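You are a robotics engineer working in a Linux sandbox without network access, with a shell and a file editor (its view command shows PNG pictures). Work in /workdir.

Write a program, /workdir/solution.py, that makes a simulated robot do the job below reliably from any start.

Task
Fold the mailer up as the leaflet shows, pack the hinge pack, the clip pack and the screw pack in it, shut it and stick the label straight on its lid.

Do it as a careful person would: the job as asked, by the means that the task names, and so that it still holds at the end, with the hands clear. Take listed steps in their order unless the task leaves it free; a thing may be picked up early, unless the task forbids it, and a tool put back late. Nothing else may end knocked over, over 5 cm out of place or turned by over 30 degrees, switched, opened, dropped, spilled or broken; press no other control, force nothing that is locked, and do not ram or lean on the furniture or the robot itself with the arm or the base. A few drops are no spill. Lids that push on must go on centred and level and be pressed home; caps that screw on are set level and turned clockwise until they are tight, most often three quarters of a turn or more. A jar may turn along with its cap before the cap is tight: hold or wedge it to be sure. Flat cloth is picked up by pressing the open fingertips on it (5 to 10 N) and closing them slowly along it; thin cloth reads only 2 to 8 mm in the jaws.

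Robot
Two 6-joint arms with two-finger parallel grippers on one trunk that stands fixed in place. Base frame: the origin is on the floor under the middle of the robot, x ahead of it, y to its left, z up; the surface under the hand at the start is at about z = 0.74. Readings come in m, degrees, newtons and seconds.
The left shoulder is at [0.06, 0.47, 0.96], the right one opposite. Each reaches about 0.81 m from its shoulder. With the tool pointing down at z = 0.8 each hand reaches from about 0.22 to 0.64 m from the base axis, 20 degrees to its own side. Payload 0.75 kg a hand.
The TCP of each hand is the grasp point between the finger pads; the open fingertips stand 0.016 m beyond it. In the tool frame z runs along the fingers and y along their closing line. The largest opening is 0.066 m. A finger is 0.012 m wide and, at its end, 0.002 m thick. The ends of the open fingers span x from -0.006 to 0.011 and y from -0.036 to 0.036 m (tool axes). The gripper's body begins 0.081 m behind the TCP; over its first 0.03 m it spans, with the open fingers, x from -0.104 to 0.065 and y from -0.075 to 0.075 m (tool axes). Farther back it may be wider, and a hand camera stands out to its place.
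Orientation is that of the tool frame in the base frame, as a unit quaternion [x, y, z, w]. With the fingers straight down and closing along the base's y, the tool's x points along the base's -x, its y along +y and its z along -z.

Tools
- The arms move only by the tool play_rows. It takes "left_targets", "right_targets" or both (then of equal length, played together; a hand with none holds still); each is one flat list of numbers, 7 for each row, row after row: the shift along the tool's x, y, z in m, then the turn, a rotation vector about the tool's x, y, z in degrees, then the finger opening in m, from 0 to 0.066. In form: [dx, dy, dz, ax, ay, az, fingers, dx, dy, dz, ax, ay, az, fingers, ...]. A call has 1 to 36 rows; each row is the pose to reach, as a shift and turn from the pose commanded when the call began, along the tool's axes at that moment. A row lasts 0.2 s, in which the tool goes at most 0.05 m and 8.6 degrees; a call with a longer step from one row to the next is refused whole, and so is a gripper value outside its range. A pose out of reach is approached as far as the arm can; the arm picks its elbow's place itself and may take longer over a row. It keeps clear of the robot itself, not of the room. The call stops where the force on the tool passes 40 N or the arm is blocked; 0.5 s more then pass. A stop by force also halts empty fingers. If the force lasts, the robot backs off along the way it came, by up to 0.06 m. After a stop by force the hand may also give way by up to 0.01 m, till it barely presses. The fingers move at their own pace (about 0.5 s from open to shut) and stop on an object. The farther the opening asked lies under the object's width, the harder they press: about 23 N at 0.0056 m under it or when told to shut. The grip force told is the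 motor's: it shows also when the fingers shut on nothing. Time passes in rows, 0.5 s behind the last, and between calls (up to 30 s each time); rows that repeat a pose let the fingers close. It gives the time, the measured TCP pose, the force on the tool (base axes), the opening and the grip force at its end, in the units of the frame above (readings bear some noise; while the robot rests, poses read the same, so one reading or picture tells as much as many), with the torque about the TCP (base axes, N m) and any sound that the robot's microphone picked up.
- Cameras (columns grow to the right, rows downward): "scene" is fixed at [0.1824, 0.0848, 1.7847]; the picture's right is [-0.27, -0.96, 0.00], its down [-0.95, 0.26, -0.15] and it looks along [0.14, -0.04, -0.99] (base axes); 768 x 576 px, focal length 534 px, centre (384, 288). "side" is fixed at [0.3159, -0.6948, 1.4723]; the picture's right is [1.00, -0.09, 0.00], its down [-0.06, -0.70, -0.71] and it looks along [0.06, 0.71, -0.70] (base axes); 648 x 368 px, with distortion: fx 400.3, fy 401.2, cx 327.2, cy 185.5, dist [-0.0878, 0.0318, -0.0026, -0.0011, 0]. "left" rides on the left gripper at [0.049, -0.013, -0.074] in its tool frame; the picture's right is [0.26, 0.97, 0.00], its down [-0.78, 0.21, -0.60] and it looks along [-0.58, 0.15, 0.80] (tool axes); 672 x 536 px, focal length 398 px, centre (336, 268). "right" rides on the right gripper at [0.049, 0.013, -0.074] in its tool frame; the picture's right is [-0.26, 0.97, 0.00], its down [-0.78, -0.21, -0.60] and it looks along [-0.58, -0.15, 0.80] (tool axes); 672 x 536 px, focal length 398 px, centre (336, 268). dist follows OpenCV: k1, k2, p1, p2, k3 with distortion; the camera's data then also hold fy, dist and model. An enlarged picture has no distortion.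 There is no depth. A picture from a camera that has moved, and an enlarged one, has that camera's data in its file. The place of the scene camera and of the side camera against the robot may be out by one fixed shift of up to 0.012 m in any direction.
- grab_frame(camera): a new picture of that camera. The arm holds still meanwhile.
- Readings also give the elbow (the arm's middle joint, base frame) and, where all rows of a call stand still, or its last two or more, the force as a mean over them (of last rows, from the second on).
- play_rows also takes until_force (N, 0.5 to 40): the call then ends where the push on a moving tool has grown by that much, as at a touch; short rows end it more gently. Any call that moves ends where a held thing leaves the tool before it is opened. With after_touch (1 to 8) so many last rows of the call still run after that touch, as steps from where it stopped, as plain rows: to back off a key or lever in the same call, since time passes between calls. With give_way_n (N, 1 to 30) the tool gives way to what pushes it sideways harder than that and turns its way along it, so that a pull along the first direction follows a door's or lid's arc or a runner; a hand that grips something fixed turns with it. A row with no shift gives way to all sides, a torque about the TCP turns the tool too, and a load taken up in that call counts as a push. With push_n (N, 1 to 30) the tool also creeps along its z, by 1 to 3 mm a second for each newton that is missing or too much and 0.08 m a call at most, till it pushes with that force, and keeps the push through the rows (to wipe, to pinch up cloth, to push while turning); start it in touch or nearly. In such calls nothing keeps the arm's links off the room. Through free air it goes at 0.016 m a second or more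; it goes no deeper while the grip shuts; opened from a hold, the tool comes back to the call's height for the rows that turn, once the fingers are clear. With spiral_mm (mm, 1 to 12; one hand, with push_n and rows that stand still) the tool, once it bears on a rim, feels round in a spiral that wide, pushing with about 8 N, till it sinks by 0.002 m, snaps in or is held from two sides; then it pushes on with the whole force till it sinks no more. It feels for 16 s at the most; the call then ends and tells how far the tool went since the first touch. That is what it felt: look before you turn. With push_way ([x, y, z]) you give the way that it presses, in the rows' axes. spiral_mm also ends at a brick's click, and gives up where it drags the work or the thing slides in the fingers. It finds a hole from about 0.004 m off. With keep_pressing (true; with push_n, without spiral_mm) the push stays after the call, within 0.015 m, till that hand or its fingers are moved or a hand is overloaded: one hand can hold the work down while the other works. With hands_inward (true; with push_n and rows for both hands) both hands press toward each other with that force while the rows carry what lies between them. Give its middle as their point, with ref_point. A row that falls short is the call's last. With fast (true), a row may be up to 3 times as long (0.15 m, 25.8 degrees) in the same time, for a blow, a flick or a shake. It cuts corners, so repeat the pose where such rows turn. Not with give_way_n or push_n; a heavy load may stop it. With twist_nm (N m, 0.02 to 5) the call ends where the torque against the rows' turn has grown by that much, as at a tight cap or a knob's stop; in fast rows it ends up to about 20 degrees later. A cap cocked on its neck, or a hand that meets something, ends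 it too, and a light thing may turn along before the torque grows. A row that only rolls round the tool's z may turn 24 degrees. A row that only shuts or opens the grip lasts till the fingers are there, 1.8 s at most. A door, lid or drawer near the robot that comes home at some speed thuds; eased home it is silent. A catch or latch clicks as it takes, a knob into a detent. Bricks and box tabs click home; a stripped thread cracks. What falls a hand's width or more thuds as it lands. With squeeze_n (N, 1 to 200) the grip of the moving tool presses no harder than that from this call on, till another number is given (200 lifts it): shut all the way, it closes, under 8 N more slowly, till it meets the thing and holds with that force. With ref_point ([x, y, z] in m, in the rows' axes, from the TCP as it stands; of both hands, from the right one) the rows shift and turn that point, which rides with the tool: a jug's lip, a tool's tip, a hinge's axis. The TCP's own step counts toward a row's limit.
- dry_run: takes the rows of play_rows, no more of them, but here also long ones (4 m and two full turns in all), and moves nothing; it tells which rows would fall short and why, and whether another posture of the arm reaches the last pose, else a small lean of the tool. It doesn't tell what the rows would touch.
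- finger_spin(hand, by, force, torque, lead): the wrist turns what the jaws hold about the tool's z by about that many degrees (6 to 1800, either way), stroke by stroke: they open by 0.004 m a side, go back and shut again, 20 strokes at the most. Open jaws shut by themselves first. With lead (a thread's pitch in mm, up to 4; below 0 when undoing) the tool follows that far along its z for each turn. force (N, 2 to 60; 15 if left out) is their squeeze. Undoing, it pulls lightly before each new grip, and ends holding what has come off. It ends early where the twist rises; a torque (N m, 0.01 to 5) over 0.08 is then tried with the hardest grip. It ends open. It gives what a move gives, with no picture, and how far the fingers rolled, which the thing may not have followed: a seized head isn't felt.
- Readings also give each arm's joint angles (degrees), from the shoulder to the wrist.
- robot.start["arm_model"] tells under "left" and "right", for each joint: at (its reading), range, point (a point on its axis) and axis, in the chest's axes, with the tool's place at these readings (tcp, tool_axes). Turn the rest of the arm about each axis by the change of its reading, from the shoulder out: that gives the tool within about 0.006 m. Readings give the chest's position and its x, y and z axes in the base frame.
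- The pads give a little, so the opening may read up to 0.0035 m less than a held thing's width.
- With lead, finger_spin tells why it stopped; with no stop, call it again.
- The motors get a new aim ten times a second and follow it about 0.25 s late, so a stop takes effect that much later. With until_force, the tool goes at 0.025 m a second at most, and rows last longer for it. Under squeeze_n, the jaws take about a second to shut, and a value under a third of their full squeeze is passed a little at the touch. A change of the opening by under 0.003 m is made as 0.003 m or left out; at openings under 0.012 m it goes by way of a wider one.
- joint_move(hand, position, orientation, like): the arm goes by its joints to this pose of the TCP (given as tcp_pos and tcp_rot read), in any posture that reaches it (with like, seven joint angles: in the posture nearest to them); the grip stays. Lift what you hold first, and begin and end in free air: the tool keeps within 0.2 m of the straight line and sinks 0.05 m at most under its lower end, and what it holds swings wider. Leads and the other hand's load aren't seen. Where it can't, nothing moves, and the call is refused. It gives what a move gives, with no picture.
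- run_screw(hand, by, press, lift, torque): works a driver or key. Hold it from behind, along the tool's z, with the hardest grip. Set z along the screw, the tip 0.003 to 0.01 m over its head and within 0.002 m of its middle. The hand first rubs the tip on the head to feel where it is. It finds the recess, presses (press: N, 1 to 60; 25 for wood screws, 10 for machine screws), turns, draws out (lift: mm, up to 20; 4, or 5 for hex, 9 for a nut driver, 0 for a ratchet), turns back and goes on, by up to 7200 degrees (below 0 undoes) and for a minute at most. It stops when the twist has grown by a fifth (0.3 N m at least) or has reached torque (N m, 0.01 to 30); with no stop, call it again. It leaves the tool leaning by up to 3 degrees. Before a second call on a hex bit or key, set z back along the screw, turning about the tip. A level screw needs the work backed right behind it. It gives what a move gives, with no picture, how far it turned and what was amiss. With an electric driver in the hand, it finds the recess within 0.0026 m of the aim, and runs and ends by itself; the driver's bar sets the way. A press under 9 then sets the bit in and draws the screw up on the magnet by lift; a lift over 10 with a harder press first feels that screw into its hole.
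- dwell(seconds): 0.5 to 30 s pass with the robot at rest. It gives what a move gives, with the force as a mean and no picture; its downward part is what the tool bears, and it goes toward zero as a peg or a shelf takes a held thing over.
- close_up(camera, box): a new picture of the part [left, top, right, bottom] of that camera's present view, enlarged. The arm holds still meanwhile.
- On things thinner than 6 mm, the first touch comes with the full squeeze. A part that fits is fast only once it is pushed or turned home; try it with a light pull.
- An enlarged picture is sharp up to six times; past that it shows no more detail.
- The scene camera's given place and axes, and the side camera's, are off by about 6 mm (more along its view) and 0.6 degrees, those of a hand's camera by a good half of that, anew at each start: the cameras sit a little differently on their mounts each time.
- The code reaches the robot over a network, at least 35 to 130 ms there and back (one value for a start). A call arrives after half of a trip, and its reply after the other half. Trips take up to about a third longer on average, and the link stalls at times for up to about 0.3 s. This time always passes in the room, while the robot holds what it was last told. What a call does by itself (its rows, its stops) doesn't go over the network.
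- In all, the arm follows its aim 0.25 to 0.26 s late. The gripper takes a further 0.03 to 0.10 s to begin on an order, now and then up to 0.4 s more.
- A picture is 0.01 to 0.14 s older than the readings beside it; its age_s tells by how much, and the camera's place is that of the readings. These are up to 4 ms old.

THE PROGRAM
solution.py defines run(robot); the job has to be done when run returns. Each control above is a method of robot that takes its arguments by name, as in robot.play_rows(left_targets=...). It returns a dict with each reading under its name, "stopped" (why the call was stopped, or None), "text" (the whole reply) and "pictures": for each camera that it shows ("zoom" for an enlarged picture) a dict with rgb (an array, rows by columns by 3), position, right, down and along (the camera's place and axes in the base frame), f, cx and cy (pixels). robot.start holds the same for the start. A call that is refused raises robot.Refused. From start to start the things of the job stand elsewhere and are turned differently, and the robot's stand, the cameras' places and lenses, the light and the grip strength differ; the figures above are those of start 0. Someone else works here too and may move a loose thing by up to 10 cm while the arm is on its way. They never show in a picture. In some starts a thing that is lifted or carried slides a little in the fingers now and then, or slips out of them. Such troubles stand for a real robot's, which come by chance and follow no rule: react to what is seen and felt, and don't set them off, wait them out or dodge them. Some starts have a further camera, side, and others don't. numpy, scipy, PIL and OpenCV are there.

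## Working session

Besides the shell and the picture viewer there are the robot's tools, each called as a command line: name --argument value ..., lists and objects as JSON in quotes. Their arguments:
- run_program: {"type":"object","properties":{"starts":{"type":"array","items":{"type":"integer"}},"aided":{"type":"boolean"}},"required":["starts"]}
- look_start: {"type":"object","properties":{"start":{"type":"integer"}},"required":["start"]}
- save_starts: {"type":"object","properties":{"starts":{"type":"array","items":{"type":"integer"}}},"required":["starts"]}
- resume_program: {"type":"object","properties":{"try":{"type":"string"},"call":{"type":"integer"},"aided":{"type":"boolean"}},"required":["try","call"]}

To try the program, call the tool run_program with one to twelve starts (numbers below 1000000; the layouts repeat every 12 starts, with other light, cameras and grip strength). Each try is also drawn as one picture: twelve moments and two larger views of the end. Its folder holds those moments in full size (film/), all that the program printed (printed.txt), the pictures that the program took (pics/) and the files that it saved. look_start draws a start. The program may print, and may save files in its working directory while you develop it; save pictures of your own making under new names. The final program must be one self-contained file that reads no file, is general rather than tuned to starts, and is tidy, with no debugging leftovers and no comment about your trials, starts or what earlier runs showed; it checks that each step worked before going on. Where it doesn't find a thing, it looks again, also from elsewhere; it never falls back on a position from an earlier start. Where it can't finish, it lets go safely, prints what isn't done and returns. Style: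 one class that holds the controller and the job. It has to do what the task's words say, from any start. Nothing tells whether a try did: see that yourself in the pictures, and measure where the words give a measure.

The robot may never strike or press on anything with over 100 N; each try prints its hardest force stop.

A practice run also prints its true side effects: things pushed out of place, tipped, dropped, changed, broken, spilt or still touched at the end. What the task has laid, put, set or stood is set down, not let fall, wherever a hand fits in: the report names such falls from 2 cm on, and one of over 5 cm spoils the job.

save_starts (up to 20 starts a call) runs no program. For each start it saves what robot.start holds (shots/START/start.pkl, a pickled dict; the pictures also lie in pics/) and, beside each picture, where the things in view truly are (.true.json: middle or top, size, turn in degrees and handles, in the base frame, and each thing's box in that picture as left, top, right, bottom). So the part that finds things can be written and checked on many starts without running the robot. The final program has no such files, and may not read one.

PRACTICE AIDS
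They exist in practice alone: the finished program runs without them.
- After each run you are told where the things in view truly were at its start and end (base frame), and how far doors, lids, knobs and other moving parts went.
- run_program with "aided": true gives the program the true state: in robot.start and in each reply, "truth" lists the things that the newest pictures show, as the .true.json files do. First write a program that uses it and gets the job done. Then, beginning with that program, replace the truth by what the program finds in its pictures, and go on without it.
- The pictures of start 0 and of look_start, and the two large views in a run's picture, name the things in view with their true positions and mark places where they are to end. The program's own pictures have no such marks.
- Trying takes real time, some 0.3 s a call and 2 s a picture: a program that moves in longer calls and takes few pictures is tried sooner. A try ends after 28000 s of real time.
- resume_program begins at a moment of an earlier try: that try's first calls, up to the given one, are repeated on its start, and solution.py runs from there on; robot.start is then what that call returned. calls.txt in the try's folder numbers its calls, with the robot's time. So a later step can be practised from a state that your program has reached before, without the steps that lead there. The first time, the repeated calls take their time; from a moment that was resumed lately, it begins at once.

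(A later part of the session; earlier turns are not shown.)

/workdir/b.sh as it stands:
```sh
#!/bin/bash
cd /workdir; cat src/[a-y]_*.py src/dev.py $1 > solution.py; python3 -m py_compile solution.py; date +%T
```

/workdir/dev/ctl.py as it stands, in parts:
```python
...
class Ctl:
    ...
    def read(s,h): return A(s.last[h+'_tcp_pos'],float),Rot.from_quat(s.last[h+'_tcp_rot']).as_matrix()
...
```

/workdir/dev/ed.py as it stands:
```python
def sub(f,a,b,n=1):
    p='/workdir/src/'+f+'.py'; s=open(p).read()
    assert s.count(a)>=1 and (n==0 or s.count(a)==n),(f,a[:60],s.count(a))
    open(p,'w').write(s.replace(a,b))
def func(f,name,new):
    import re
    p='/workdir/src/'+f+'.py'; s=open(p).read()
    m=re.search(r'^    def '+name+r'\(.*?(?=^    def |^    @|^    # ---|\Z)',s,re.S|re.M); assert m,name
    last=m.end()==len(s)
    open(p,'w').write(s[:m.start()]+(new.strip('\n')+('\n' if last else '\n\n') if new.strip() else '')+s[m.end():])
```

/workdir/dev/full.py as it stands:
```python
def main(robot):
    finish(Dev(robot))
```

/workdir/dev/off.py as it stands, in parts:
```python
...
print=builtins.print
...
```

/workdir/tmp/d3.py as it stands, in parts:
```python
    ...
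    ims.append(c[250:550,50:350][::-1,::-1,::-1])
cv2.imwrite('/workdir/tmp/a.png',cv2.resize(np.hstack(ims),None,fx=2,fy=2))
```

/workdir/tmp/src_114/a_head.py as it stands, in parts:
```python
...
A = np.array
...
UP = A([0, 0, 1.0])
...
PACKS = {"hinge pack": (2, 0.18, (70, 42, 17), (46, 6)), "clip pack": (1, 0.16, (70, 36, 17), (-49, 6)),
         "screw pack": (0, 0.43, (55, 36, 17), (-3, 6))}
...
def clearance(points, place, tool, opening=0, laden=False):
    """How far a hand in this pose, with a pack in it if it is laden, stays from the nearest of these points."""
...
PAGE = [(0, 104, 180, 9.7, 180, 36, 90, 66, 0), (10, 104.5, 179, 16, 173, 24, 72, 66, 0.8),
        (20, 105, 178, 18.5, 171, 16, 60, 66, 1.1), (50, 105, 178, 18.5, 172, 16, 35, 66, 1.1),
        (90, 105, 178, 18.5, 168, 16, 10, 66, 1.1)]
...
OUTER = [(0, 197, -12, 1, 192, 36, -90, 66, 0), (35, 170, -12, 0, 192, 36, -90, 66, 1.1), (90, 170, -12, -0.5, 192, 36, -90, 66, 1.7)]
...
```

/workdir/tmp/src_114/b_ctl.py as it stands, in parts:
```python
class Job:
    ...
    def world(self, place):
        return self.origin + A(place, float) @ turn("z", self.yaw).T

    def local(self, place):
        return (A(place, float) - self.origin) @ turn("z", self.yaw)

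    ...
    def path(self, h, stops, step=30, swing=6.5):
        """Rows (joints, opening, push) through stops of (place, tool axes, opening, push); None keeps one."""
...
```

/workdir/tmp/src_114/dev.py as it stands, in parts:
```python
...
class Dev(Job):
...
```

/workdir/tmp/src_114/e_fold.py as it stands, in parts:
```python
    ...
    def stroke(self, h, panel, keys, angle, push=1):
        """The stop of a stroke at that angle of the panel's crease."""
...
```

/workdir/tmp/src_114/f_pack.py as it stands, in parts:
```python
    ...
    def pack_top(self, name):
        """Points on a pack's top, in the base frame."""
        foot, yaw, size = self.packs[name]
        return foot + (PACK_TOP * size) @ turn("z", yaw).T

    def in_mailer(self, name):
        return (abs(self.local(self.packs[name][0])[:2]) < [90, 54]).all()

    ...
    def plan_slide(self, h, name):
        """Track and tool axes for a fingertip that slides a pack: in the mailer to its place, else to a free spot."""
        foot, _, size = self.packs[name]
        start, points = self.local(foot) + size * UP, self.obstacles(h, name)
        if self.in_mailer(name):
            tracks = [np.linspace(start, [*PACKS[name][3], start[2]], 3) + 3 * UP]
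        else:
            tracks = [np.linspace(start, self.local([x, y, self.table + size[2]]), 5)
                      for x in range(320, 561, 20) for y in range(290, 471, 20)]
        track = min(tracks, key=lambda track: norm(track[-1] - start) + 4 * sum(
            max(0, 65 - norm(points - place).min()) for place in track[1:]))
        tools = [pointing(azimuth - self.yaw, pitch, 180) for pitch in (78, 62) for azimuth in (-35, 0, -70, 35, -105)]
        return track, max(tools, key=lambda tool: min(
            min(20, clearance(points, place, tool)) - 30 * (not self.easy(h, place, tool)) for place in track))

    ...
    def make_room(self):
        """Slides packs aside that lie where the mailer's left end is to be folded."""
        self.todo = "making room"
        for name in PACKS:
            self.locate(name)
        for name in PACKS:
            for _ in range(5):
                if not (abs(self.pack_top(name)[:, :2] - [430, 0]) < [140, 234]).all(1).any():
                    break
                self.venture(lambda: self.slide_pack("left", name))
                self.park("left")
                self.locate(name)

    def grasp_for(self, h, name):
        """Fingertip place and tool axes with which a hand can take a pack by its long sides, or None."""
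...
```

```bash
cd /workdir; cat src/a_head.py
```

```text
"""Fold a roll-end mailer, pack three packs in it, shut it and label it."""
import re
from contextlib import suppress
from itertools import product

import cv2
import numpy as np
from scipy.ndimage import map_coordinates
from scipy.optimize import least_squares
from scipy.spatial.transform import Rotation

A = np.array
HANDS = ("left", "right")
SIDE = {"left": -1, "right": 1}     # the end of the mailer (sign of its x) that a hand serves
OTHER = {"left": "right", "right": "left"}

# Lengths are in mm and angles in degrees. The mailer's frame has its origin on the table
# under the middle of the floor, x along the long side and y towards the lid.
TABLE = 740.0
TIP = A([1.5, 0, 16])               # middle of the finger ends, in the tool frame
JOINT_MIN = A([-175, -104, 2, -175, -105, -175.0])
JOINT_MAX = A([175, 70, 178, 175, 126, 175.0])
STIFFNESS = A([43, 265, 227, 10.4, 37, 10.4])   # N m per radian
# How far out an arm may be: its joint zeros, its shoulder, the seat of its fingers and its camera's mount.
ARM_SPREAD = A([1, 0.7, 0.7, 3, 3, 4, 5, 5, 3, 2.5, 2.5, 2.5, 0.4, 0.4, 0.1, 4, 4, 4, 1, 1, 1])
# A finger: half its width and its thickness at the end, and the slopes of its four faces.
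FINGER = (4.92, 2.02, 0.09, 0.425, 0.35, 0.2)
# A hand as boxes, from its fingertips: three stretches of the shut fingers, rail, the two cameras, body.
HAND_BOXES = A([((-10, -9, -20), (8, 9, 0)), ((-20, -20, -50), (14, 20, -20)), ((-30, -36, -97), (20, 36, -50)),
                ((-35, -76, -125), (20, 76, -97)), ((30, -24, -112), (64, 24, -82)), ((-115, -22, -160), (-40, 22, -97)),
                ((-38, -32, -250), (38, 32, -125))])
HAND = np.vstack([np.stack(np.meshgrid(*(np.linspace(a, b, 2 + (b - a) // 20) for a, b in zip(*box))), -1).reshape(-1, 3)
                  for box in HAND_BOXES])
# What stands round the work place: the edge of the robot's stand and the leaflet.
ROOM = A([(180, y, 833) for y in range(-600, 600, 15)]
         + [(615 + 0.45 * z, y, TABLE + z) for y in range(-300, 300, 20) for z in range(0, 260, 20)])
# Azimuth, pitch, roll and place of the right hand for calibration; the left hand mirrors them.
SURVEY = [(230, 80, 0, 160, 140, 70), (200, 50, 0, -40, 100, 110), (110, 60, -120, 180, -20, 150),
          (160, 80, 30, 160, -60, 80), (160, 40, 150, 220, -20, 150), (220, 40, 150, 140, 20, 150),
          (140, 50, 120, -80, 160, 110), (110, 50, 0, 40, 20, 110)]
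UP = A([0, 0, 1.0])
SET = 0.6                           # the share of a fold that a crease keeps when it is held a while
# Where the middle of the mailer's floor is brought: while it is flat, for its left end, for the rest, for the label.
HOME, LEFT_WORK, RIGHT_WORK, LABEL_WORK = A([(338, -15.0), (386, -15), (380, 40), (394, 40)])
# Each pack: its strongest colour and by how much at least, its size, and its place on the mailer's floor.
PACKS = {"hinge pack": (2, 0.18, (70, 42, 17), (46, 6)), "clip pack": (1, 0.16, (70, 36, 17), (-49, 6)),
         "screw pack": (0, 0.43, (55, 36, 17), (-3, 6))}
CUBE = A(list(product((-0.5, 0.5), (-0.5, 0.5), (0, 1))))
PACK_TOP = A(list(product(np.linspace(-0.5, 0.5, 6), np.linspace(-0.5, 0.5, 4), [1])))
# Points round the label with their outward normals; the height of its feeder; its place on the lid.
LABEL_RIM, LABEL_OUT = A([((side * 30, y, 0), (side, 0, 0)) for side in (-1, 1) for y in range(-39, 40, 3)]
                         + [((x, end * 42.5, 0), (0, end, 0)) for end in (-1, 1) for x in range(-27, 28, 3)]).swapaxes(0, 1)
FEEDER_HEIGHT = 75
LABEL_PLACE = A([20, 2, 56.5])


def turn(axis, angle):
    c, s = np.cos(np.radians(angle)), np.sin(np.radians(angle))
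    return A({"x": [[1, 0, 0], [0, c, -s], [0, s, c]], "y": [[c, 0, s], [0, 1, 0], [-s, 0, c]],
              "z": [[c, -s, 0], [s, c, 0], [0, 0, 1]]}[axis])


def rotation(vector):
    return Rotation.from_rotvec(vector, degrees=True).as_matrix()


def rotvec(matrix):
    return Rotation.from_matrix(matrix).as_rotvec(degrees=True)


def norm(v):
    return np.linalg.norm(v, axis=-1)


def unit(v):
    return v / (norm(v)[..., None] + 1e-9)


def wrap(angle, period=360):
    return (angle + period / 2) % period - period / 2


def chain(hand, q):
    """Joint axes, joint points, fingertip place and tool axes for six joint angles."""
    m = SIDE[hand]
    shoulder = A([60, -470.0 * m, 960])
    r0 = turn("z", m * q[0])
    r1 = r0 @ turn("y", q[1])
    r2 = r1 @ turn("y", q[2])
    r3 = r2 @ turn("z", m * q[3])
    tool = r3 @ turn("y", q[4]) @ turn("z", m * q[5])
    elbow = shoulder + r1 @ A([60, 0, 300.0])
    wrist = elbow + 300 * r2[:, 2]
    axes = A([[0, 0, m], r0[:, 1], r0[:, 1], m * r2[:, 2], r3[:, 1], m * tool[:, 2]])
    return axes, A([shoulder, shoulder, elbow, wrist, wrist, wrist]), wrist + tool @ (TIP + [0, 0, 200]), tool


def forward(hand, q):
    return chain(hand, q)[2:]


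def inverse(hand, place, tool, bent=1):
    """The joint angles that put the fingertips there, with the wrist bent down (1) or up (-1), or None."""
    m = SIDE[hand]
    w = place - tool @ (TIP + [0, 0, 200]) - [60, -470.0 * m, 960]
    upper, out = np.hypot(60, 300), np.hypot(w[0], w[1])
    c = (w @ w - upper ** 2 - 300 ** 2) / (600 * upper)
    if abs(c) > 1:
        return None
    bend, kink = np.arccos(c), np.arctan2(60, 300)
    lean = np.arctan2(out, w[2]) - np.arctan2(300 * np.sin(bend), upper + 300 * np.cos(bend))
    q0, q1, q2 = np.degrees([np.arctan2(w[1], w[0]), lean - kink, bend + kink])
    r = (turn("z", q0) @ turn("y", q1 + q2)).T @ tool
    q3, q5 = np.degrees([np.arctan2(bent * r[1, 2], bent * r[0, 2]), np.arctan2(bent * r[2, 1], -bent * r[2, 0])])
    q = A([m * q0, q1, q2, m * q3, bent * np.degrees(np.arccos(np.clip(r[2, 2], -1, 1))), m * q5])
    return q if (q >= JOINT_MIN).all() and (q <= JOINT_MAX).all() else None


def yielding(hand, q, force):
    """Per joint: how far it yields to gravity and to the tool's push, and its friction band."""
    axes, points, tip, tool = chain(hand, q)
    shoulder, elbow, wrist = points[1:4]
    masses = [(1, 0.8, shoulder + 0.7 * (elbow - shoulder)), (2, 0.55, elbow + 0.6 * (wrist - elbow)),
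              (4, 0.15, wrist + 45 * tool[:, 2]), (5, 0.59, wrist + tool @ A([-27, 0, 111]))]
    load = np.zeros(6)
    for last, mass, centre in masses:
        load[:last + 1] += (axes * np.cross(centre - points, [0, 0, -0.00981 * mass])).sum(1)[:last + 1]
    push = (axes * np.cross(tip - points, force / 1000)).sum(1)
    sag = A([0, 0.175, 0.183, 0.35, 0.22, 0]) * load
    band = A([0.27, 0.155, 0.122, 0.17, 0.17, 0.29]) + A([0, 0.091, 0.112, 0, 0, 0]) * abs(load)
    return sag - np.degrees(push / STIFFNESS), band


def pointing(azimuth, pitch, roll=0):
    """Tool axes that point at that azimuth and so far below level; at roll 0 the jaws close level."""
    return turn("z", azimuth) @ turn("y", 90 + pitch) @ turn("z", roll)


def clearance(points, place, tool, opening=0, laden=False):
    """How far a hand in this pose, with a pack in it if it is laden, stays from the nearest of these points."""
    points = (points - place) @ tool
    wider = np.outer([1, 1, 1, 0, 0, 0, 0], [0, opening / 2, 0])
    wider[0] += laden * A([28, 0, 12])
    beyond = np.maximum(HAND_BOXES[:, 0] - wider - points[:, None], points[:, None] - HAND_BOXES[:, 1] - wider)
    return norm(beyond.clip(0)).min()


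def posed(hand, place, azimuth, pitch, roll=0):
    """A place and tool axes given for the right hand, mirrored if it is the left one."""
    m = SIDE[hand]
    return A(place, float) * [m, 1, 1], pointing(90 + m * (azimuth - 90), pitch, m * roll)


# The die-cut blank: half its outline, and the slots in its floor.
HALF = [(0, -98), (6, -99.5), (10, -104), (11.5, -109), (95.5, -109), (95.5, -107.3), (119.5, -105.5),
        (145, -91.5), (145, -60.5), (140.5, -56.5), (98, -56.5), (98, -54), (104, -55.3), (153.3, -55.3),
        (153.3, -51.8), (160.5, -51.5), (212.7, -48.5), (212.7, -39), (215.7, -36.5), (215.7, -20),
        (212.7, -17.5), (212.7, 17.5), (215.7, 20), (215.7, 36.5), (212.7, 39), (212.7, 48.5), (160.5, 51.5),
        (153.3, 51.8), (153.3, 55.3), (104, 55.3), (98, 54), (98, 56.5), (140.5, 56.5), (145, 60.5), (145, 91.5),
        (119.5, 105.5), (95.5, 107.3), (95.5, 109), (87.5, 109), (87.5, 111), (99, 114), (108, 120.5),
        (116.5, 130), (126, 143), (132.7, 155), (132.7, 190.5), (87.5, 206), (87.5, 213), (82, 213), (82, 238),
        (80.5, 246), (75.5, 253.5), (68.5, 258.5), (60, 260.5), (0, 260.5)]
OUTLINE = A(HALF + [(-x, y) for x, y in HALF[-2:0:-1]])
SLOTS = [A([(x - 2.2, y - 11), (x - 2.2, y + 11), (x + 2.2, y + 11), (x + 2.2, y - 11)])
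         for x in (-91.3, 91.3) for y in (-28, 28)]


# The panels of the right half: parent, a point of the crease, the way outward from it, and the outline.
SHAPES = {
    "floor": (None, (0, 0), (0, 0), [(98, -54), (98, 54)]),
    "front": ("floor", (0, -54), (0, -1), [(0, -98), (6, -99.5), (11.5, -109), (95.5, -109), (95.5, -54)]),
    "back": ("floor", (0, 54), (0, 1), [(95.5, 54), (95.5, 109)]),
    "lid": ("back", (0, 109), (0, 1), [(87.5, 109), (87.5, 213)]),
    "tuck": ("lid", (0, 213), (0, 1), [(82, 213), (82, 238), (80.5, 246), (75.5, 253.5), (68.5, 258.5), (60, 260.5)]),
    "front ear": ("front", (95.5, 0), (1, 0), [(95.5, -107.3), (119.5, -105.5), (145, -91.5), (145, -60.5),
                                               (140.5, -56.5), (95.5, -56.5)]),
    "back ear": ("back", (95.5, 0), (1, 0), [(95.5, 56.5), (140.5, 56.5), (145, 60.5), (145, 91.5), (119.5, 105.5),
                                             (95.5, 107.3)]),
    "wing": ("lid", (87.5, 0), (1, 0), [(87.5, 111), (99, 114), (108, 120.5), (116.5, 130), (126, 143), (132.7, 155),
                                        (132.7, 190.5), (87.5, 206)]),
    "outer": ("floor", (98, 0), (1, 0), [(98, -55), (153.3, -55.3), (153.3, 55.3), (98, 55)]),
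    "top": ("outer", (153.3, 0), (1, 0), [(153.3, -51.8), (160.3, -51.5), (160.3, 51.5), (153.3, 51.8)]),
    "inner": ("top", (160.3, 0), (1, 0), [(160.3, -51.5), (212.7, -48.5), (212.7, 48.5), (160.3, 51.5)]),
}


def flat_panels():
    """Each panel's parent, hinge point, way outward and outline; side panels go by (name, side)."""
    found = {}
    for name, (parent, point, outward, outline) in SHAPES.items():
        for side in ((-1, 1) if outward[0] else (0,)):
            key, flip = ((name, side), [side, 1]) if side else (name, [1, 1])
            shape = A(outline) * flip if side else np.vstack([outline, A(outline)[::-1] * [-1, 1]])
            found[key] = (parent if parent in found else (parent, side), np.r_[A(point) * flip, 1.5], A(outward) * flip, shape)
    return found


PANELS = flat_panels()
# The cut edges of each panel, as pairs of points in the middle of the card's thickness.
CUTS = {key: A([[(*a, 1.5), (*b, 1.5)] for a, b in zip(shape, np.roll(shape, -1, 0))
                if norm(b - a) > 4 and cv2.pointPolygonTest(OUTLINE.astype(np.float32), tuple((a + b) / 2), True) < 1.5]).reshape(-1, 2, 3)
        for key, (*_, shape) in PANELS.items()}


def dots(shape, pitch):
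    """Points that cover a polygon."""
    low, high = shape.min(0), shape.max(0)
    grid = product(*(np.linspace(a, b, 2 + int((b - a) / pitch)) for a, b in zip(low, high)))
    return A([*shape, *(p for p in grid if cv2.pointPolygonTest(shape.astype(np.float32), p, True) > -1)])


DOTS = {key: dots(shape, 12) for key, (*_, shape) in PANELS.items()}
# Points round each panel: the panel's number, the place on the flat blank and the way along the rim.
RIM_PANEL, RIM, RIM_ALONG = map(A, zip(*(
    (k, [*point, 1.5], [*unit(b - a), 0]) for k, (*_, shape) in enumerate(PANELS.values())
    for a, b in zip(shape, np.roll(shape, -1, 0)) for point in np.linspace(a, b, 1 + round(norm(b - a) / 5))[1:-1])))


# How the outer wall, top and inner wall of a side may stand, from flat to locked.
SIDE_STATES = [(0, 0, 0), (0, 0, 25), (0, 20, 10), (20, 30, 10), (35, 38, 15), (50, 38, 10), (50, 42, 20), (50, 46, 40),
               (50, 46, 65), (65, 50, 20), (65, 50, 60), (90, 90, 90)]


# How lid and tuck flap may stand once the flap is creased, from upright to shut.
LID_STATES = [{"lid": lid, "tuck": 64 if lid < 66 else 88} for lid in range(0, 91, 3)]


def side_folds(side, angles):
    return {(name, side): float(angle) for name, angle in zip(("outer", "top", "inner"), angles)}


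def panels(folds):
    """Axes, shift and flat outline of each panel for these crease angles."""
    found = {}
    for key, (parent, hinge, outward, shape) in PANELS.items():
        axes, shift = found.get(parent, (np.eye(3), np.zeros(3)))[:2]
        fold = turn("y", -outward[0] * folds.get(key, 0)) if outward[0] else turn("x", outward[1] * folds.get(key, 0))
        found[key] = (axes @ fold, shift + axes @ (hinge - fold @ hinge), shape)
    return found


def spot(folds, panel, x, y, z=1.5):
    """Where a point of the flat blank comes to lie."""
    axes, shift, _ = panels(folds)[panel]
    return axes @ [x, y, z] + shift


# Strokes of the right hand that fold a panel; the left hand mirrors them. Each row: the crease's angle; the
# point that the finger touches, as on the flat blank; azimuth, pitch and roll of the hand; its opening; its push.
PAGE = [(0, 104, 180, 9.7, 180, 36, 90, 66, 0), (10, 104.5, 179, 16, 173, 24, 72, 66, 0.8),
        (20, 105, 178, 18.5, 171, 16, 60, 66, 1.1), (50, 105, 178, 18.5, 172, 16, 35, 66, 1.1),
        (90, 105, 178, 18.5, 168, 16, 10, 66, 1.1)]
BACK = [(40, 80, 185, 3, 187, 8, 45, 0, 1), (70, 80, 185, 5, 200, 10, 30, 0, 1), (90, 80, 185, 5, 205, 15, 20, 0, 1),
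        (130, 80, 185, 6, 203, 35, 0, 0, 1), (170, 80, 185, 7, 198, 55, 0, 0, 1)]
BACK_LOW = [(70, 70, 122, -3, 207, 27, 40, 0, 1.7), (95, 70, 122, -2.5, 217, 33, 40, 0, 1.7),
            (125, 70, 122, -2, 226, 36, 40, 0, 1.7), (152, 70, 122, -1.5, 226, 38, 40, 0, 1.9)]
FRONT = [(20, -25, -97, -14.5, 135, 76, 135, 66, 2.3), (50, -25, -92, -7, 135, 76, 135, 66, 2.3),
         (75, -25, -91, 0, 135, 76, 135, 66, 2.8), (90, -25, -92, 0, 132, 72, 126, 66, 3.2),
         (125, -25, -93, 0, 130, 64, 112, 66, 3.2), (160, -25, -94, 0, 130, 62, 106, 66, 3.4)]
EARS = {"front ear": [(0, 133, -81, -3, 178, 42, 120, 0, 0.9), (45, 133, -81, -2.5, 170, 41, 120, 0, 0.9),
                      (90, 133, -81, -2.5, 169, 40, 112, 0, 0.9), (120, 133, -81, -2.5, 175, 41, 100, 0, 0.9),
                      (150, 133, -81, -2.5, 184, 42, 110, 0, 0.9)],
        "back ear": [(0, 133, 81, -3, 202, 47, 100, 0, 0.9), (45, 133, 81, -2.5, 188, 40, 100, 0, 0.9),
                     (90, 133, 81, -2.5, 172, 39, 80, 0, 0.9), (150, 133, 81, -2.5, 157, 39, 80, 0, 0.9)]}
WING = [(0, 121, 148, -3, 208, 22, -90, 0, 2.1), (30, 121, 148, -2.5, 200, 22, -90, 0, 2.1),
        (90, 121, 148, -2.5, 180, 22, -90, 0, 1.8), (145, 121, 149, -2.5, 160, 22, -90, 0, 1.5),
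        (170, 121, 150, -2.5, 149, 22, -90, 0, 1.4)]
NUDGE = {"back": BACK_LOW, "front": [(0, 76, -100, -3, 90, 75, 0, 0, 0.6)]}
# A side is pushed just beyond its inner crease, so that the two creases below take the fold.
OUTER = [(0, 197, -12, 1, 192, 36, -90, 66, 0), (35, 170, -12, 0, 192, 36, -90, 66, 1.1), (90, 170, -12, -0.5, 192, 36, -90, 66, 1.7)]
TOP = [(0, 170, -12, -0.5, 192, 36, -90, 66, 2.5), (15, 170, -12, -0.5, 192, 36, -90, 66, 4.2), (90, 170, -12, -1.5, 192, 40, -90, 66, 4.2)]
# Strokes that roll a side, in the plane across its creases. Each row: x and z of the upper finger; pitch and opening of
# the hand; the push along x and z. ROLL is led into by ROLL_HIGH, or by ROLL_LOW if the inner wall has been turned over before.
ROLL_HIGH = [(152, 100, 69, 46, 0, 0), (140, 67, 69, 46, 0, 0), (128, 67, 69, 46, -0.5, 0), (105, 72, 69, 46, -1.2, -0.3),
             (80, 69, 69, 46, -1.2, -0.8)]
ROLL_LOW = [(100, 120, 69, 66, 0, 0), (78, 64, 69, 66, 0, 0), (60, 65, 69, 66, -1.5, 0), (44, 68, 69, 66, -2.5, 0)]
ROLL = [(56, 65, 69, 46, -2.5, -1), (63, 57, 76, 37, -2.5, -2.5), (69, 51, 82, 30, -2.5, -4),
        (70, 44, 86, 29, -2, -4), (70, 30, 88, 29, -1.5, -4), (70, 12, 89, 29, -0.5, -4), (71, 12, 89, 28, 0, 0)]
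PINCH = [(x, 12, 89, opening, 0, 0) for x, opening in ((78, 21), (83, 16), (87, 12), (89, 9), (89, 6))]
# The stroke that shuts the lid, with the far finger on the lid and the near one on the tuck flap. Each row: the
# lid's angle; y of the far finger, as on the flat blank; pitch and opening of the hand; the push along y and z.
TIP_LID = [(-7, 198, 97, 66, 0, 0), (15, 198, 97, 66, -1.3, -0.4), (40, 198, 97, 66, -1, -1.2), (60, 198, 95, 66, -0.7, -2),
           (78, 198, 90, 66, -0.3, -2.5)]
STRADDLE = [(60, 198, 95, 66, -0.3, -0.6), (38, 200, 99, 66, 0, 0), (32, 184, 103, 66, 0, 0), (46, 176, 102, 66, -0.2, -0.3)]
PRESS_LID = [(74, 176, 66, 41, 0.3, -6), (79, 176, 80, 41, 0, -7), (82, 176, 82, 58, 0, -5), (90, 176, 82, 58, 0, -14)]


def blank_edges():
    """Points on the blank's plain edges, their outward normals, and which of them belong to slots."""
    points, normals, slot = [], [], []
    for k, polygon in enumerate([OUTLINE] + SLOTS):
        for a, b in zip(polygon, np.roll(polygon, -1, 0)):
            length, (x, y) = norm(b - a), abs(a + b) / 2
            if length < 8 or x > 214 or (97 < x < 146 and 53 < y < 58):
                continue
            t = (b - a) / length
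            for u in np.linspace(2, length - 2, max(2, int(length / 4))):
                points.append([*(a + t * u), 3])
                normals.append([t[1], -t[0], 0])
                slot.append(k > 0)
    return A(points), A(normals), A(slot)


EDGE, EDGE_OUT, EDGE_SLOT = blank_edges()


class View:
    """A picture with its pinhole camera: axes (right, down, along as columns) and place."""

    def __init__(self, picture, cast=1):
        self.rgb, self.hand, self.cast = picture["rgb"], None, cast
        self.f, self.centre = picture["f"], A([picture["cx"], picture["cy"]])
        u, _, v = np.linalg.svd(np.c_[picture["right"], picture["down"], picture["along"]])
        self.axes, self.place = u @ v, 1000 * A(picture["position"], float)
        self.soft = cv2.GaussianBlur(self.rgb.astype(np.float32), (0, 0), 0.7) / cast

    def pixel(self, points):
        q = (points - self.place) @ self.axes
        return self.centre + self.f * q[..., :2] / np.maximum(q[..., 2:], 1.0)

    def point(self, pixels, height):
        """Where the rays through these pixels meet a level plane."""
        ray = np.concatenate([(pixels - self.centre) / self.f, np.ones_like(pixels[..., :1])], -1) @ self.axes.T
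        return self.place + ray * (height - self.place[2]) / ray[..., 2:]

    def holds(self, pixels, margin=4):
        return ((pixels > margin) & (pixels < A(self.rgb.shape[1::-1]) - margin)).all(-1)

    def edges(self, image, points, along, outward, reach, hidden=None, ridge=False):
        """Seeks the sharpest fall of `image` across each edge point, or its ridge, within `reach` pixels.

        Gives the pixels found, the edge normals in the picture and the size of the fall."""
        at = self.pixel(points)
        t = self.pixel(points + along) - at
        n = np.c_[t[:, 1], -t[:, 0]] / (norm(t)[:, None] + 1e-9)
        n *= np.sign(((self.pixel(points + outward) - at) * n).sum(1))[:, None]
        steps = np.arange(-reach - 2, reach + 2.01, 0.5)
        where = (at[:, None] + n[:, None] * steps[:, None] - 0.5).transpose(2, 0, 1)[::-1]
        value = map_coordinates(image, where, order=1, mode="nearest")
        fall, steps = value[:, 2:-2] if ridge else value[:, :-4] - value[:, 4:], steps[2:-2]
        if hidden is not None:
            fall *= map_coordinates(hidden, where, order=0, mode="nearest")[:, 2:-2] == 0
        j = np.argmax(fall[:, 1:-1] * (1 - 0.3 * (steps[1:-1] / (reach + 1)) ** 2), 1) + 1
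        before, peak, after = (fall[np.arange(len(j)), j + k] for k in (-1, 0, 1))
        shift = steps[j] + 0.5 * np.clip((before - after) / (2 * (before - 2 * peak + after) - 1e-9), -1, 1)
        return at + n * shift[:, None], n, peak * (self.holds(at) & (abs(shift) < reach))


class Trouble(Exception):
    """A step could not be done."""
```

```bash
cd /workdir; cat src/d_place.py | sed -n 1,135p; for s in 72 73 74 75 76 77 78 79 80 81 82 71; do echo "-- $s"; sed -n '1,/===== raising the lid 0/p' runs/114_start$s/log.txt | grep '^locate\|^slide' | sed 's/np.float64//; s/array//g; s/739\.[0-9]*//g; s/740\.[0-9]*//g' | cut -c1-75; done
```

```text
    # ------------------------------------------------------------------ placing the blank
    def press(self, force, inward=0, height=30, **poses):
        """Comes down on (place, tool axes[, opening]) and keeps pressing there."""
        self.fly(**{h: (p[0] + height * UP, p[1], p[2] if len(p) > 2 else 0) for h, p in poses.items()})
        self.play({h: self.path(h, [(p[0] + [0, 0, 8],)], 13) for h, p in poses.items()})
        self.settle(*poses)
        self.play({h: self.path(h, [(p[0],), (None, None, None, inward - force * UP)]) for h, p in poses.items()})
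        for _ in range(3):
            sunk = {h: self.lag(h)[2] for h in poses if self.lag(h)[2] < -2.5}
            if not sunk:
                return
            if any(self.pose(h)[0][2] < poses[h][0][2] - 12 for h in sunk):
                break
            self.play({h: self.path(h, [(self.aim(h)[0] + [0, 0, depth],)]) for h, depth in sunk.items()})
        raise Trouble("a hand finds nothing to press on")

    def release(self, *hands, up=30):
        """Takes the push off, parts the fingers, which may have caught the card, and lifts the hands."""
        self.play({h: self.path(h, [(None, None, None, 0 * UP), (None, None, max(10, self.grip[h])), (None,),
                                    (self.aim(h)[0] + up * UP,)], 15) for h in hands})

    def fingertip_for(self, h, track):
        """The steepest tool axes with which a hand can follow these places over the table, or None."""
        if self.world(track)[:, 0].min() < 270:
            return None
        tools = (pointing(55 * SIDE[h] - self.yaw, pitch, 30 * SIDE[h]) for pitch in (85, 72, 60))
        return next((tool for tool in tools if all(self.easy(h, place, tool) for place in track)), None)

    def plan_drag(self):
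        """Tracks and tool axes for two fingertips that drag the flat blank a stretch towards its home."""
        middle, rest = A([0, 62, 0.0]), wrap(-90 - self.yaw)
        spots = A([(x, y, 3) for x in range(-200, 201, 20) for y in range(-90, 241, 20)
                   if cv2.pointPolygonTest(OUTLINE.astype(np.float32), (x, y), True) > 16])
        for most, farthest in ((65, 150), (45, 150), (30, 100), (15, 80), (0, 50)):
            angle = np.clip(rest, -most, most)
            goal = [*HOME, 0] + turn("z", -90) @ middle - [55 * min(1, abs(rest - angle) / 20), 0, -self.table]
            shift = self.local(goal) - middle
            shift *= min(1, farthest / (norm(shift) + 1e-6))
            tracks = np.stack([middle + u * shift + (spots - middle) @ turn("z", u * angle).T for u in np.linspace(0, 1, 5)], 1)
            options = [[(track, tool) for track in tracks for tool in [self.fingertip_for(h, track)] if tool is not None]
                       for h in HANDS]
            pairs = sorted(product(*options), key=lambda pair: (
                abs(norm(pair[0][0][0] - pair[1][0][0]) - 240) + 0.5 * norm(pair[0][0][0] + pair[1][0][0] - 2 * middle)
                + 400 * (pair[0][1][2, 2] + pair[1][1][2, 2])))
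            for (left, left_tool), (right, right_tool) in pairs:
                if (self.world(left) - self.world(right))[:, 1].min() > 110 and all(
                        clearance(a + HAND @ left_tool.T, b, right_tool) > 32 for a, b in zip(left, right)):
                    return {"left": (left, left_tool), "right": (right, right_tool)}
        raise Trouble("the blank is out of reach")

    def drag(self, tracks, force=12):
        """Presses fingertips on the card and slides it along their tracks."""
        self.press(force, **{h: (track[0], tool) for h, (track, tool) in tracks.items()})
        count = int(max(norm(np.diff(track, axis=0)).max() for track, _ in tracks.values()) / 10) + 1
        plans = {}
        for h, (track, _) in tracks.items():
            track = track - track[0] + self.aim(h)[0]
            places = np.vstack([np.linspace(a, b, count + 1)[1:] for a, b in zip(track, track[1:])])
            ways = np.repeat(np.diff(track, axis=0), count, 0)
            pushes = 0.3 * force * ways / (norm(ways)[:, None] + 2) - [0, 0, force]
            plans[h] = self.path(h, [(place, None, None, push) for place, push in zip(places, pushes)])
        self.play(plans)
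        for _ in range(3):
            lags = {h: self.lag(h) * [1, 1, 0] for h in tracks if norm(self.lag(h)[:2]) > 3}
            more = {h: min(force / 7, 0.8 * norm(lag) / self.give(h, unit(lag))) * unit(lag) for h, lag in lags.items()}
            if more:
                self.play({h: self.path(h, [(None, None, None, self.push[h] - more[h]), (None,)]) for h in more})
        self.release(*tracks)

    def end_spot(self, h):
        """Where, and with what tool axes, shut fingers can press on their own end of the mailer.

        On a rolled wall the fingers stand side by side: one under the other would dig into its top."""
        if self.folds["inner", SIDE[h]] > 80:
            return posed(h, (86, -28, 61), 180, 28)
        return self.floor_spot(h)

    def floor_spot(self, h):
        flat = max(self.folds[name, SIDE[h]] for name in ("outer", *EARS)) < 30
        place, tool = posed(h, (80 if flat else 45, -14, 3), 180, 78, -90)
        return place, turn("x", 6) @ tool

    def hold_end(self, h):
        """Holds the mailer down at the hand's own end: by its floor, astride a rolled wall where there is room.

        Once it is packed, it is held by that wall's top."""
        if self.folds["inner", SIDE[h]] <= 80 or abs(self.origin[1]) > 70:
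            self.press(18, **{h: self.floor_spot(h)})
        elif any(map(self.in_mailer, self.packs)):
            self.press(16, inward=[-1.3 * SIDE[h], 0, 0], **{h: (*self.end_spot(h), 30)})
        else:
            place, tool = posed(h, (103, -14, 3), 180, 90, -90)
            self.press(20, height=75, **{h: (place, turn("x", 6) @ tool, 60)})

    def bring(self, goal):
        """Slides the mailer till it lies square at that place; it takes two hands to turn it or once it is packed."""
        for _ in range(4):
            shift, angle = self.local([*goal, self.table]), wrap(-90 - self.yaw)
            if norm(shift) < 14 and abs(angle) < 5.5:
                return
            if abs(angle) > 4 or any(map(self.in_mailer, self.packs)):
                spots, angle = {h: self.end_spot(h) for h in HANDS}, np.clip(angle, -25, 25)
            else:
                h = "left" if self.origin[1] + goal[1] > 30 else "right"
                spots, angle = {h: posed(h, (15, -12, 3), 150, 84, -120)}, 0
            self.drag({h: (A([u * shift + turn("z", u * angle) @ place for u in (0, 0.5, 1)]),
                           turn("z", angle) @ tool) for h, (place, tool) in spots.items()})
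            carried = {name: self.local(self.packs[name][0]) for name in self.packs if self.in_mailer(name)}
            self.origin, self.yaw = self.world(shift), self.yaw + angle
            self.packs.update({name: (self.world(foot), self.packs[name][1] + angle, self.packs[name][2]) for name, foot in carried.items()})
            self.look()

    def at_home(self):
        return norm(self.origin[:2] - HOME) < 9 and abs(wrap(self.yaw + 90)) < 3

    def get_ready(self):
        """Calibrates hands and cameras on the flat blank and brings it before the robot, lid away."""
        self.find_blank()
        for _ in range(5):
            before, at_home = self.world(OUTLINE @ np.eye(2, 3)), self.at_home()
            views = self.survey()
            view = self.find_blank()
            if norm(self.world(OUTLINE @ np.eye(2, 3)) - before).max() > 3:
                continue
            good = self.calibrate(views)
            self.fix_scene(view)
            if good and at_home:
                return
            for _ in range(10):
                if self.at_home():
                    break
                self.venture(lambda: self.drag(self.plan_drag()))
                self.find_blank()
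        raise Trouble("the blank could not be placed and measured")
-- 72
locate hinge pack (([278.22, 344.9 , ]), (38.22180072105935), ([70, 42, 17]
locate clip pack (([576.8 , 277.12, ]), (74.72547869226531), ([70, 36, 17])
locate screw pack (([397.75, 309.63, ]), (17.078601310047052), ([55, 36, 17
-- 73
locate hinge pack (([286.15, 291.66, ]), (97.91314019947973), ([70, 42, 17]
locate clip pack (([411.59, 438.22, ]), (16.91966215908675), ([70, 36, 17])
locate screw pack (([445.5 , 280.94, ]), (-19.989190955984313), ([55, 36, 1
-- 74
locate hinge pack (([577.39, 422.06, ]), (56.46076821332471), ([70, 42, 17]
locate clip pack (([495.61, 290.44, ]), (142.10144402512364), ([70, 36, 17]
locate screw pack (([389.69, 271.74, ]), (107.91593383485696), ([55, 36, 17
-- 75
locate hinge pack (([638.02, 404.4 , ]), (111.94373538554704), ([70, 42, 17
locate clip pack (([366.41, 404.09, ]), (64.2370302368446), ([70, 36, 17]))
locate screw pack (([530.88, 451.29, ]), (44.56902903776707), ([55, 36, 17]
-- 76
locate hinge pack (([326.8 , 292.52, ]), (46.84449742305614), ([70, 42, 17]
locate clip pack (([465.49, 250.21, ]), (147.36187285011863), ([70, 36, 17]
locate screw pack (([520.67, 361.16, ]), (28.4587685753438), ([55, 36, 17])
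slide clip pack [465.49 250.21 756.78] [440.   290.   756.78]
locate clip pack (([441.36, 288.99, ]), (147.24460779198904), ([70, 36, 17]
-- 77
locate hinge pack (([346.9 , 475.95, ]), (92.3705113733793), ([70, 42, 17])
locate clip pack (([487.05, 265.27, ]), (92.42296037674896), ([70, 36, 17])
locate screw pack (([502.25, 354.03, ]), (117.95503710476669), ([55, 36, 17
slide clip pack [487.05 265.27 756.39] [420.   290.   756.39]
locate clip pack (([419.06, 274.34, ]), (91.8956379549027), ([70, 36, 17]))
-- 78
locate hinge pack (([342.01, 305.42, ]), (1.145777819458573), ([70, 42, 17]
locate clip pack (([608.3 , 439.61, ]), (100.32159217251922), ([70, 36, 17]
locate screw pack (([445.11, 422.7 , ]), (74.98742074683784), ([55, 36, 17]
-- 79
locate hinge pack (([520.13, 359.08, ]), (7.392740417501607), ([70, 42, 17]
locate clip pack (([435.9 , 271.2 , ]), (36.73094924786545), ([70, 36, 17])
locate screw pack (([283.07, 274.63, ]), (88.17187609788601), ([55, 36, 17]
-- 80
locate hinge pack (([413.76, 439.18, ]), (22.90402849225982), ([70, 42, 17]
locate clip pack (([513.07, 273.12, ]), (4.968694252688526), ([70, 36, 17])
locate screw pack (([562.1 , 205.87, ]), (91.86944888223827), ([55, 36, 17]
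slide screw pack [562.1  205.87 756.48] [320.   290.   756.48]
locate screw pack (([321.1 , 287.87, ]), (90.6865681235523), ([55, 36, 17])
-- 81
locate hinge pack (([568.98, 254.21, ]), (100.60179336368198), ([70, 42, 17
locate clip pack (([348.29, 277.78, ]), (154.61544508971988), ([70, 36, 17]
locate screw pack (([234.76, 283.13, ]), (-42.99353484730579), ([55, 36, 17
slide hinge pack [568.98 254.21 756.58] [500.   290.   756.58]
locate hinge pack (([498.33, 290.93, ]), (101.20407065035425), ([70, 42, 17
-- 82
locate hinge pack (([444.59, 249.89,  ]), (28.469851932284946), ([70, 42, 1
locate clip pack (([337.13, 337.68,  ]), (121.60395181273697), ([70, 36, 17
locate screw pack (([620.5 , 350.67,  ]), (108.28523441518826), ([55, 36, 1
slide hinge pack [444.59 249.89 756.6 ] [440.  290.  756.6]
locate hinge pack (([437.98, 291.84,  ]), (27.950866697230637), ([70, 42, 1
-- 71
locate hinge pack (([408.73, 230.76, ]), (-32.106149530079755), ([70, 42, 1
locate clip pack (([313.53, 276.67, ]), (-5.062182851294157), ([70, 36, 17]
locate screw pack (([577.68, 422.12, ]), (123.57130318014208), ([55, 36, 17
slide hinge pack [408.73 230.76 756.73] [420.   290.   756.73]
locate hinge pack (([419.62, 291.81, ]), (147.75053865962272), ([70, 42, 17
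```

```bash
cd /workdir; cat dev/off.py; cat > tmp/d4.py <<'E'
exec(open('/workdir/dev/off.py').read())
for s in list(range(71,83)):
    out=[]
    for ck,which in (('raising_the_lid0','lid'),('the_left_side_wall0','side')):
        j=Dev(None,load=f'/workdir/runs/114_start{s}/ck_{ck}.pkl')
        if which=='lid':
            j.folds['back']=0
            place,tool=j.stroke('left','back',PAGE,0)[:2]; place=place+[-3,0,-9]; L=26
        else:
            j.folds[('outer',-1)]=0
            place,tool=j.stroke('left',('outer',-1),OUTER,0)[:2]; L=30
        out.append((which,j.origin[:2].round(),[round(min(clearance(j.local(j.pack_top(n)),place+[-l,0,0],tool,66) for l in (0,15,L))) for n in PACKS]))
    print(s,*out)
E
./b.sh dev/full.py; python3 tmp/d4.py
```

```text
# offline helper: exec the sources
import glob,sys,os,builtins
src=''.join(open(f).read() for f in sorted(glob.glob('/workdir/src/[a-y]_*.py')))+open('/workdir/src/dev.py').read()
exec(compile(src,'solution','exec'),globals())
print=builtins.print
class NoRobot:
    def __init__(s,n): s.start=pickle.load(open(f'/workdir/shots/{n%12}/start.pkl','rb'))
21:55:42
71 ('lid', array([341., -15.]), [61, 133, 147]) ('side', array([383., -17.]), [0, 0, 174])
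72 ('lid', array([345., -13.]), [199, 15, 86]) ('side', array([383., -15.]), [27, 133, 0])
73 ('lid', array([342., -16.]), [172, 180, 50]) ('side', array([380., -16.]), [24, 79, 20])
74 ('lid', array([338., -12.]), [137, 22, 81]) ('side', array([394., -14.]), [145, 44, 0])
75 ('lid', array([338., -16.]), [146, 171, 164]) ('side', array([387., -20.]), [213, 37, 149])
76 ('lid', array([339., -12.]), [154, 56, 95]) ('side', array([387., -19.]), [0, 4, 85])
77 ('lid', array([334., -16.]), [206, 55, 79]) ('side', array([388., -17.]), [104, 0, 77])
78 ('lid', array([335., -16.]), [121, 161, 149]) ('side', array([384., -17.]), [0, 207, 77])
79 ('lid', array([342., -19.]), [96, 49, 172]) ('side', array([386., -17.]), [87, 1, 41])
80 ('lid', array([338., -15.]), [179, 26, 145]) ('side', array([387., -21.]), [78, 53, 11])
81 ('lid', array([340., -13.]), [27, 115, 216]) ('side', array([385., -17.]), [53, 0, 51])
82 ('lid', array([336., -12.]), [53, 148, 96]) ('side', array([383., -17.]), [5, 4, 187])
```

```bash
cd /workdir; cat > tmp/d5.py <<'E'
exec(open('/workdir/dev/off.py').read())
import re
rows=[]
for d in sorted(glob.glob('/workdir/runs/10[38]_start*')+glob.glob('/workdir/runs/11[34]_start*'),key=lambda d:(int(d.split('start')[1])%12,d)):
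    f=d+'/ck_the_left_side_wall0.pkl'
    if not os.path.exists(f): continue
    j=Dev(None,load=f)
    L=open(d+'/log.txt').read().split('===== the left side wall 0')[1].split('=====')[0].split('\n')
    T=[l for l in L if re.match(r'~ \d+ t=\S+ l p=\[-20[0-9]',l)]
    tr=[(re.search(r'e=\[(.*?)\]',l)[1].split()[2],re.search(r'op=(\d+)',l)[1]) for l in T]
    near=[]
    for n in PACKS:
        P=j.local(j.pack_top(n))
        # band of the low hand: distance beyond x=-227, and lateral offset from its line
        s=-P[:,0]-227; lat=P[:,1]-(-12+s*np.tan(np.radians(12)))
        m=abs(lat)<32
        near.append(round(s[m].min()) if m.any() else None)
    print(d.split('/')[-1],near,' '.join(f'{a}/{b}' for a,b in tr))
E
python3 tmp/d5.py
```

```text
103_start36 [None, None, 73] -0.3/66 0.3/66 -0.2/66 -0.4/65
108_start48 [None, None, 74] -0.5/66 -0.2/65
113_start60 [None, None, 76] -0.6/66 0.4/65
114_start72 [None, None, 72] -0.9/66 0.7/65
103_start37 [None, 200, None] -0.8/66 -0.3/66 0.3/65
108_start49 [None, 207, 62] -2.4/66 -0.5/66 1.6/64
113_start61 [None, 205, 64] -0.7/66 -0.1/64
114_start73 [None, 200, None] -0.5/66 -0.8/66 0.8/65
103_start38 [None, None, 49] -1.5/66 0.7/66 0.2/66 1.2/65 0./66
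108_start50 [None, None, 35] -0.5/66 -0.1/66 4.8/64
114_start74 [None, None, 28] 5.5/64 4.8/63 4.6/63 4.2/63 3.9/62 0./65
103_start39 [None, 158, None] -0.2/66 0.1/66 1./65
108_start51 [None, 155, None] -2.3/66 -0.4/66 0.5/65
113_start63 [None, 154, None] -0.6/66 0.3/65
114_start75 [None, 158, None] -0.6/66 -0.8/66 0.1/64
103_start40 [78, None, None] -0.8/66 -1.1/66 1.7/65
108_start52 [85, None, None] -0.8/66 0.8/66 1.1/66 0./66
113_start64 [75, None, None] -2.6/66 -1.1/66 1.5/64
114_start76 [86, 77, None] -1./66 -1./66 0.5/64
103_start41 [235, 60, None] -0.2/66 1.4/65
108_start53 [233, 45, None] -1.2/66 -0.8/66 4.5/64
113_start65 [232, 44, None] -0.2/66 1.6/65
114_start77 [None, 28, None] -1.9/66 0.8/66 0.9/66 1.5/65
103_start42 [72, None, None] -2./66 -1.2/66 0.3/65
108_start54 [76, None, None] -1.3/66 0.3/66 1.4/65
113_start66 [111, None, None] -1.6/66 -0.9/66 0.3/65
114_start78 [75, None, None] -0.3/66 -0.2/64
103_start43 [None, 54, None] -1.5/66 -0.7/66 -0.5/65
108_start55 [None, None, None] -1./66 -0.3/66 1.3/65
113_start67 [None, 50, None] -0.7/66 -0.7/66 -0.1/65
114_start79 [None, 54, None] 0.3/66 0.5/64
103_start44 [None, None, 50] -1.2/66 0.6/64
108_start56 [197, None, None] -0.5/66 -0.8/66 0.6/65
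113_start56 [195, None, None] -0.5/66 0.6/65
114_start80 [200, None, None] -1.2/66 -0.9/66 0.9/65
103_start45 [None, 33, None] 2.4/65 2./65 1.7/64 2./65 7.2/62
108_start57 [None, 34, None] 2.1/66 1.8/65 1.6/65 1.7/65 1.6/65 7.4/63
113_start69 [None, 39, None] 0.5/65 0.4/65 6.5/64
114_start81 [None, 36, None] 2.2/65 2.4/64 2.8/65 2.7/65 2.2/64 7.7/62
103_start46 [81, 89, None] -0.9/66 0.5/66 -0.3/65
108_start58 [74, 96, None] -1.2/66 -0.6/66 -1.3/65
113_start70 [74, 100, None] -0.2/66 0.2/66 -1.5/65
114_start82 [83, 96, None] -1.1/66 0.2/66 1.1/66 0.2/66 -1.6/65
103_start47 [83, 49, None] 0.1/66 6./62
113_start59 [70, None, None] -0.9/66 -0./66 0.4/65
114_start71 [67, 47, None] -1.3/66 3.8/64
```

```bash
cd /workdir; python3 - <<'E'
import sys; sys.path.insert(0,'dev')
from ed import *
sub('a_head','''CUBE = A(list(''','''# Where no pack may lie, as middle and half size: where the mailer is folded, and where the left hand goes low beside it.
WORK_AREAS = A([((430, 0), (140, 234)), ((385, 0), (50, 288))])
CUBE = A(list(''')
sub('f_pack','''    def in_mailer(self, name):''','''    def in_the_way(self, name, shift=0, margin=0):
        """Whether a pack would hinder the folding, once it is shifted so."""
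        return (abs((self.pack_top(name) + shift)[:, None, :2] - WORK_AREAS[:, 0]) < WORK_AREAS[:, 1] + margin).all(-1).any()

    def in_mailer(self, name):''')
sub('f_pack','''            tracks = [np.linspace(start, self.local([x, y, self.table + size[2]]), 5)
                      for x in range(320, 561, 20) for y in range(290, 471, 20)]
''','''            spots = A(list(product(range(320, 561, 20), range(290, 471, 20), [self.table])))
            tracks = [np.linspace(start, self.local(spot) + size * UP, 5) for spot in spots
                      if not self.in_the_way(name, spot - foot, 12)]
''')
sub('f_pack','''                if not (abs(self.pack_top(name)[:, :2] - [430, 0]) < [140, 234]).all(1).any():
''','''                if not self.in_the_way(name):
''')
E
cat > tmp/d6.py <<'E'
exec(open('/workdir/dev/off.py').read())
import re
fig=[]
for s in [72,73,74,75,76,77,78,79,80,81,82,71]:
    j=Dev(None,load=f'/workdir/runs/114_start{s}/ck_raising_the_lid0.pkl')
    L=[l for l in open(f'/workdir/runs/114_start{s}/log.txt') if l.startswith('locate')][:3]
    for l,n in zip(L,PACKS):
        m=re.search(r'array\(\[(.*?)\]\), np.float64\((.*?)\)',l)
        j.packs[n]=(A([float(x) for x in m[1].split(',')]),float(m[2]),A(PACKS[n][2]))
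    im=np.full((400,500,3),255,np.uint8)
    px=lambda p:np.int32(np.c_[550-p[:,1],660-p[:,0]]*[1,0.85])
    for (c,hs) in WORK_AREAS: cv2.polylines(im,[px(c+hs*A([(1,1),(1,-1),(-1,-1),(-1,1)]))],True,(150,150,150))
    def draw(col):
        for n in PACKS: cv2.polylines(im,[cv2.convexHull(px(j.pack_top(n)))],True,col,1)
    draw((255,0,0))
    out=[]
    for n in PACKS:
        if j.in_the_way(n):
            track,tool=j.plan_slide('left',n)
            e=j.world(track[-1]); out.append((n,j.packs[n][0][:2].round(),e[:2].round()))
            cv2.polylines(im,[px(j.world(track))],False,(0,150,0),1)
            j.packs[n]=(A([*e[:2],j.table]),*j.packs[n][1:])
    draw((0,0,255))
    print(s,out,[j.grasp_for('left',n) is not None for n in PACKS])
    fig.append(cv2.putText(im[:,:380].copy(),str(s),(10,30),0,1,(0,0,0)))
cv2.imwrite('/workdir/tmp/a.png',np.vstack([np.hstack(fig[i:i+4]) for i in (0,4,8)]))
E
python3 tmp/d6.py
```

```text
72 [('screw pack', array([398., 310.]), array([400., 330.]))] [True, True, True]
73 [('screw pack', array([446., 281.]), array([480., 290.]))] [True, True, True]
74 [('screw pack', array([390., 272.]), array([380., 350.]))] [True, True, True]
75 [] [True, True, True]
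76 [('hinge pack', array([327., 293.]), array([320., 330.])), ('clip pack', array([465., 250.]), array([440., 330.]))] [True, True, True]
77 [('clip pack', array([487., 265.]), array([360., 350.]))] [True, True, True]
78 [('hinge pack', array([342., 305.]), array([340., 330.]))] [True, True, True]
79 [('clip pack', array([436., 271.]), array([420., 350.]))] [True, True, True]
80 [('screw pack', array([562., 206.]), array([560., 470.]))] [True, True, True]
81 [('hinge pack', array([569., 254.]), array([500., 290.])), ('clip pack', array([348., 278.]), array([340., 350.]))] [True, True, True]
82 [('hinge pack', array([445., 250.]), array([500., 290.]))] [True, True, True]
71 [('hinge pack', array([409., 231.]), array([440., 330.])), ('clip pack', array([314., 277.]), array([320., 330.]))] [True, True, True]
```

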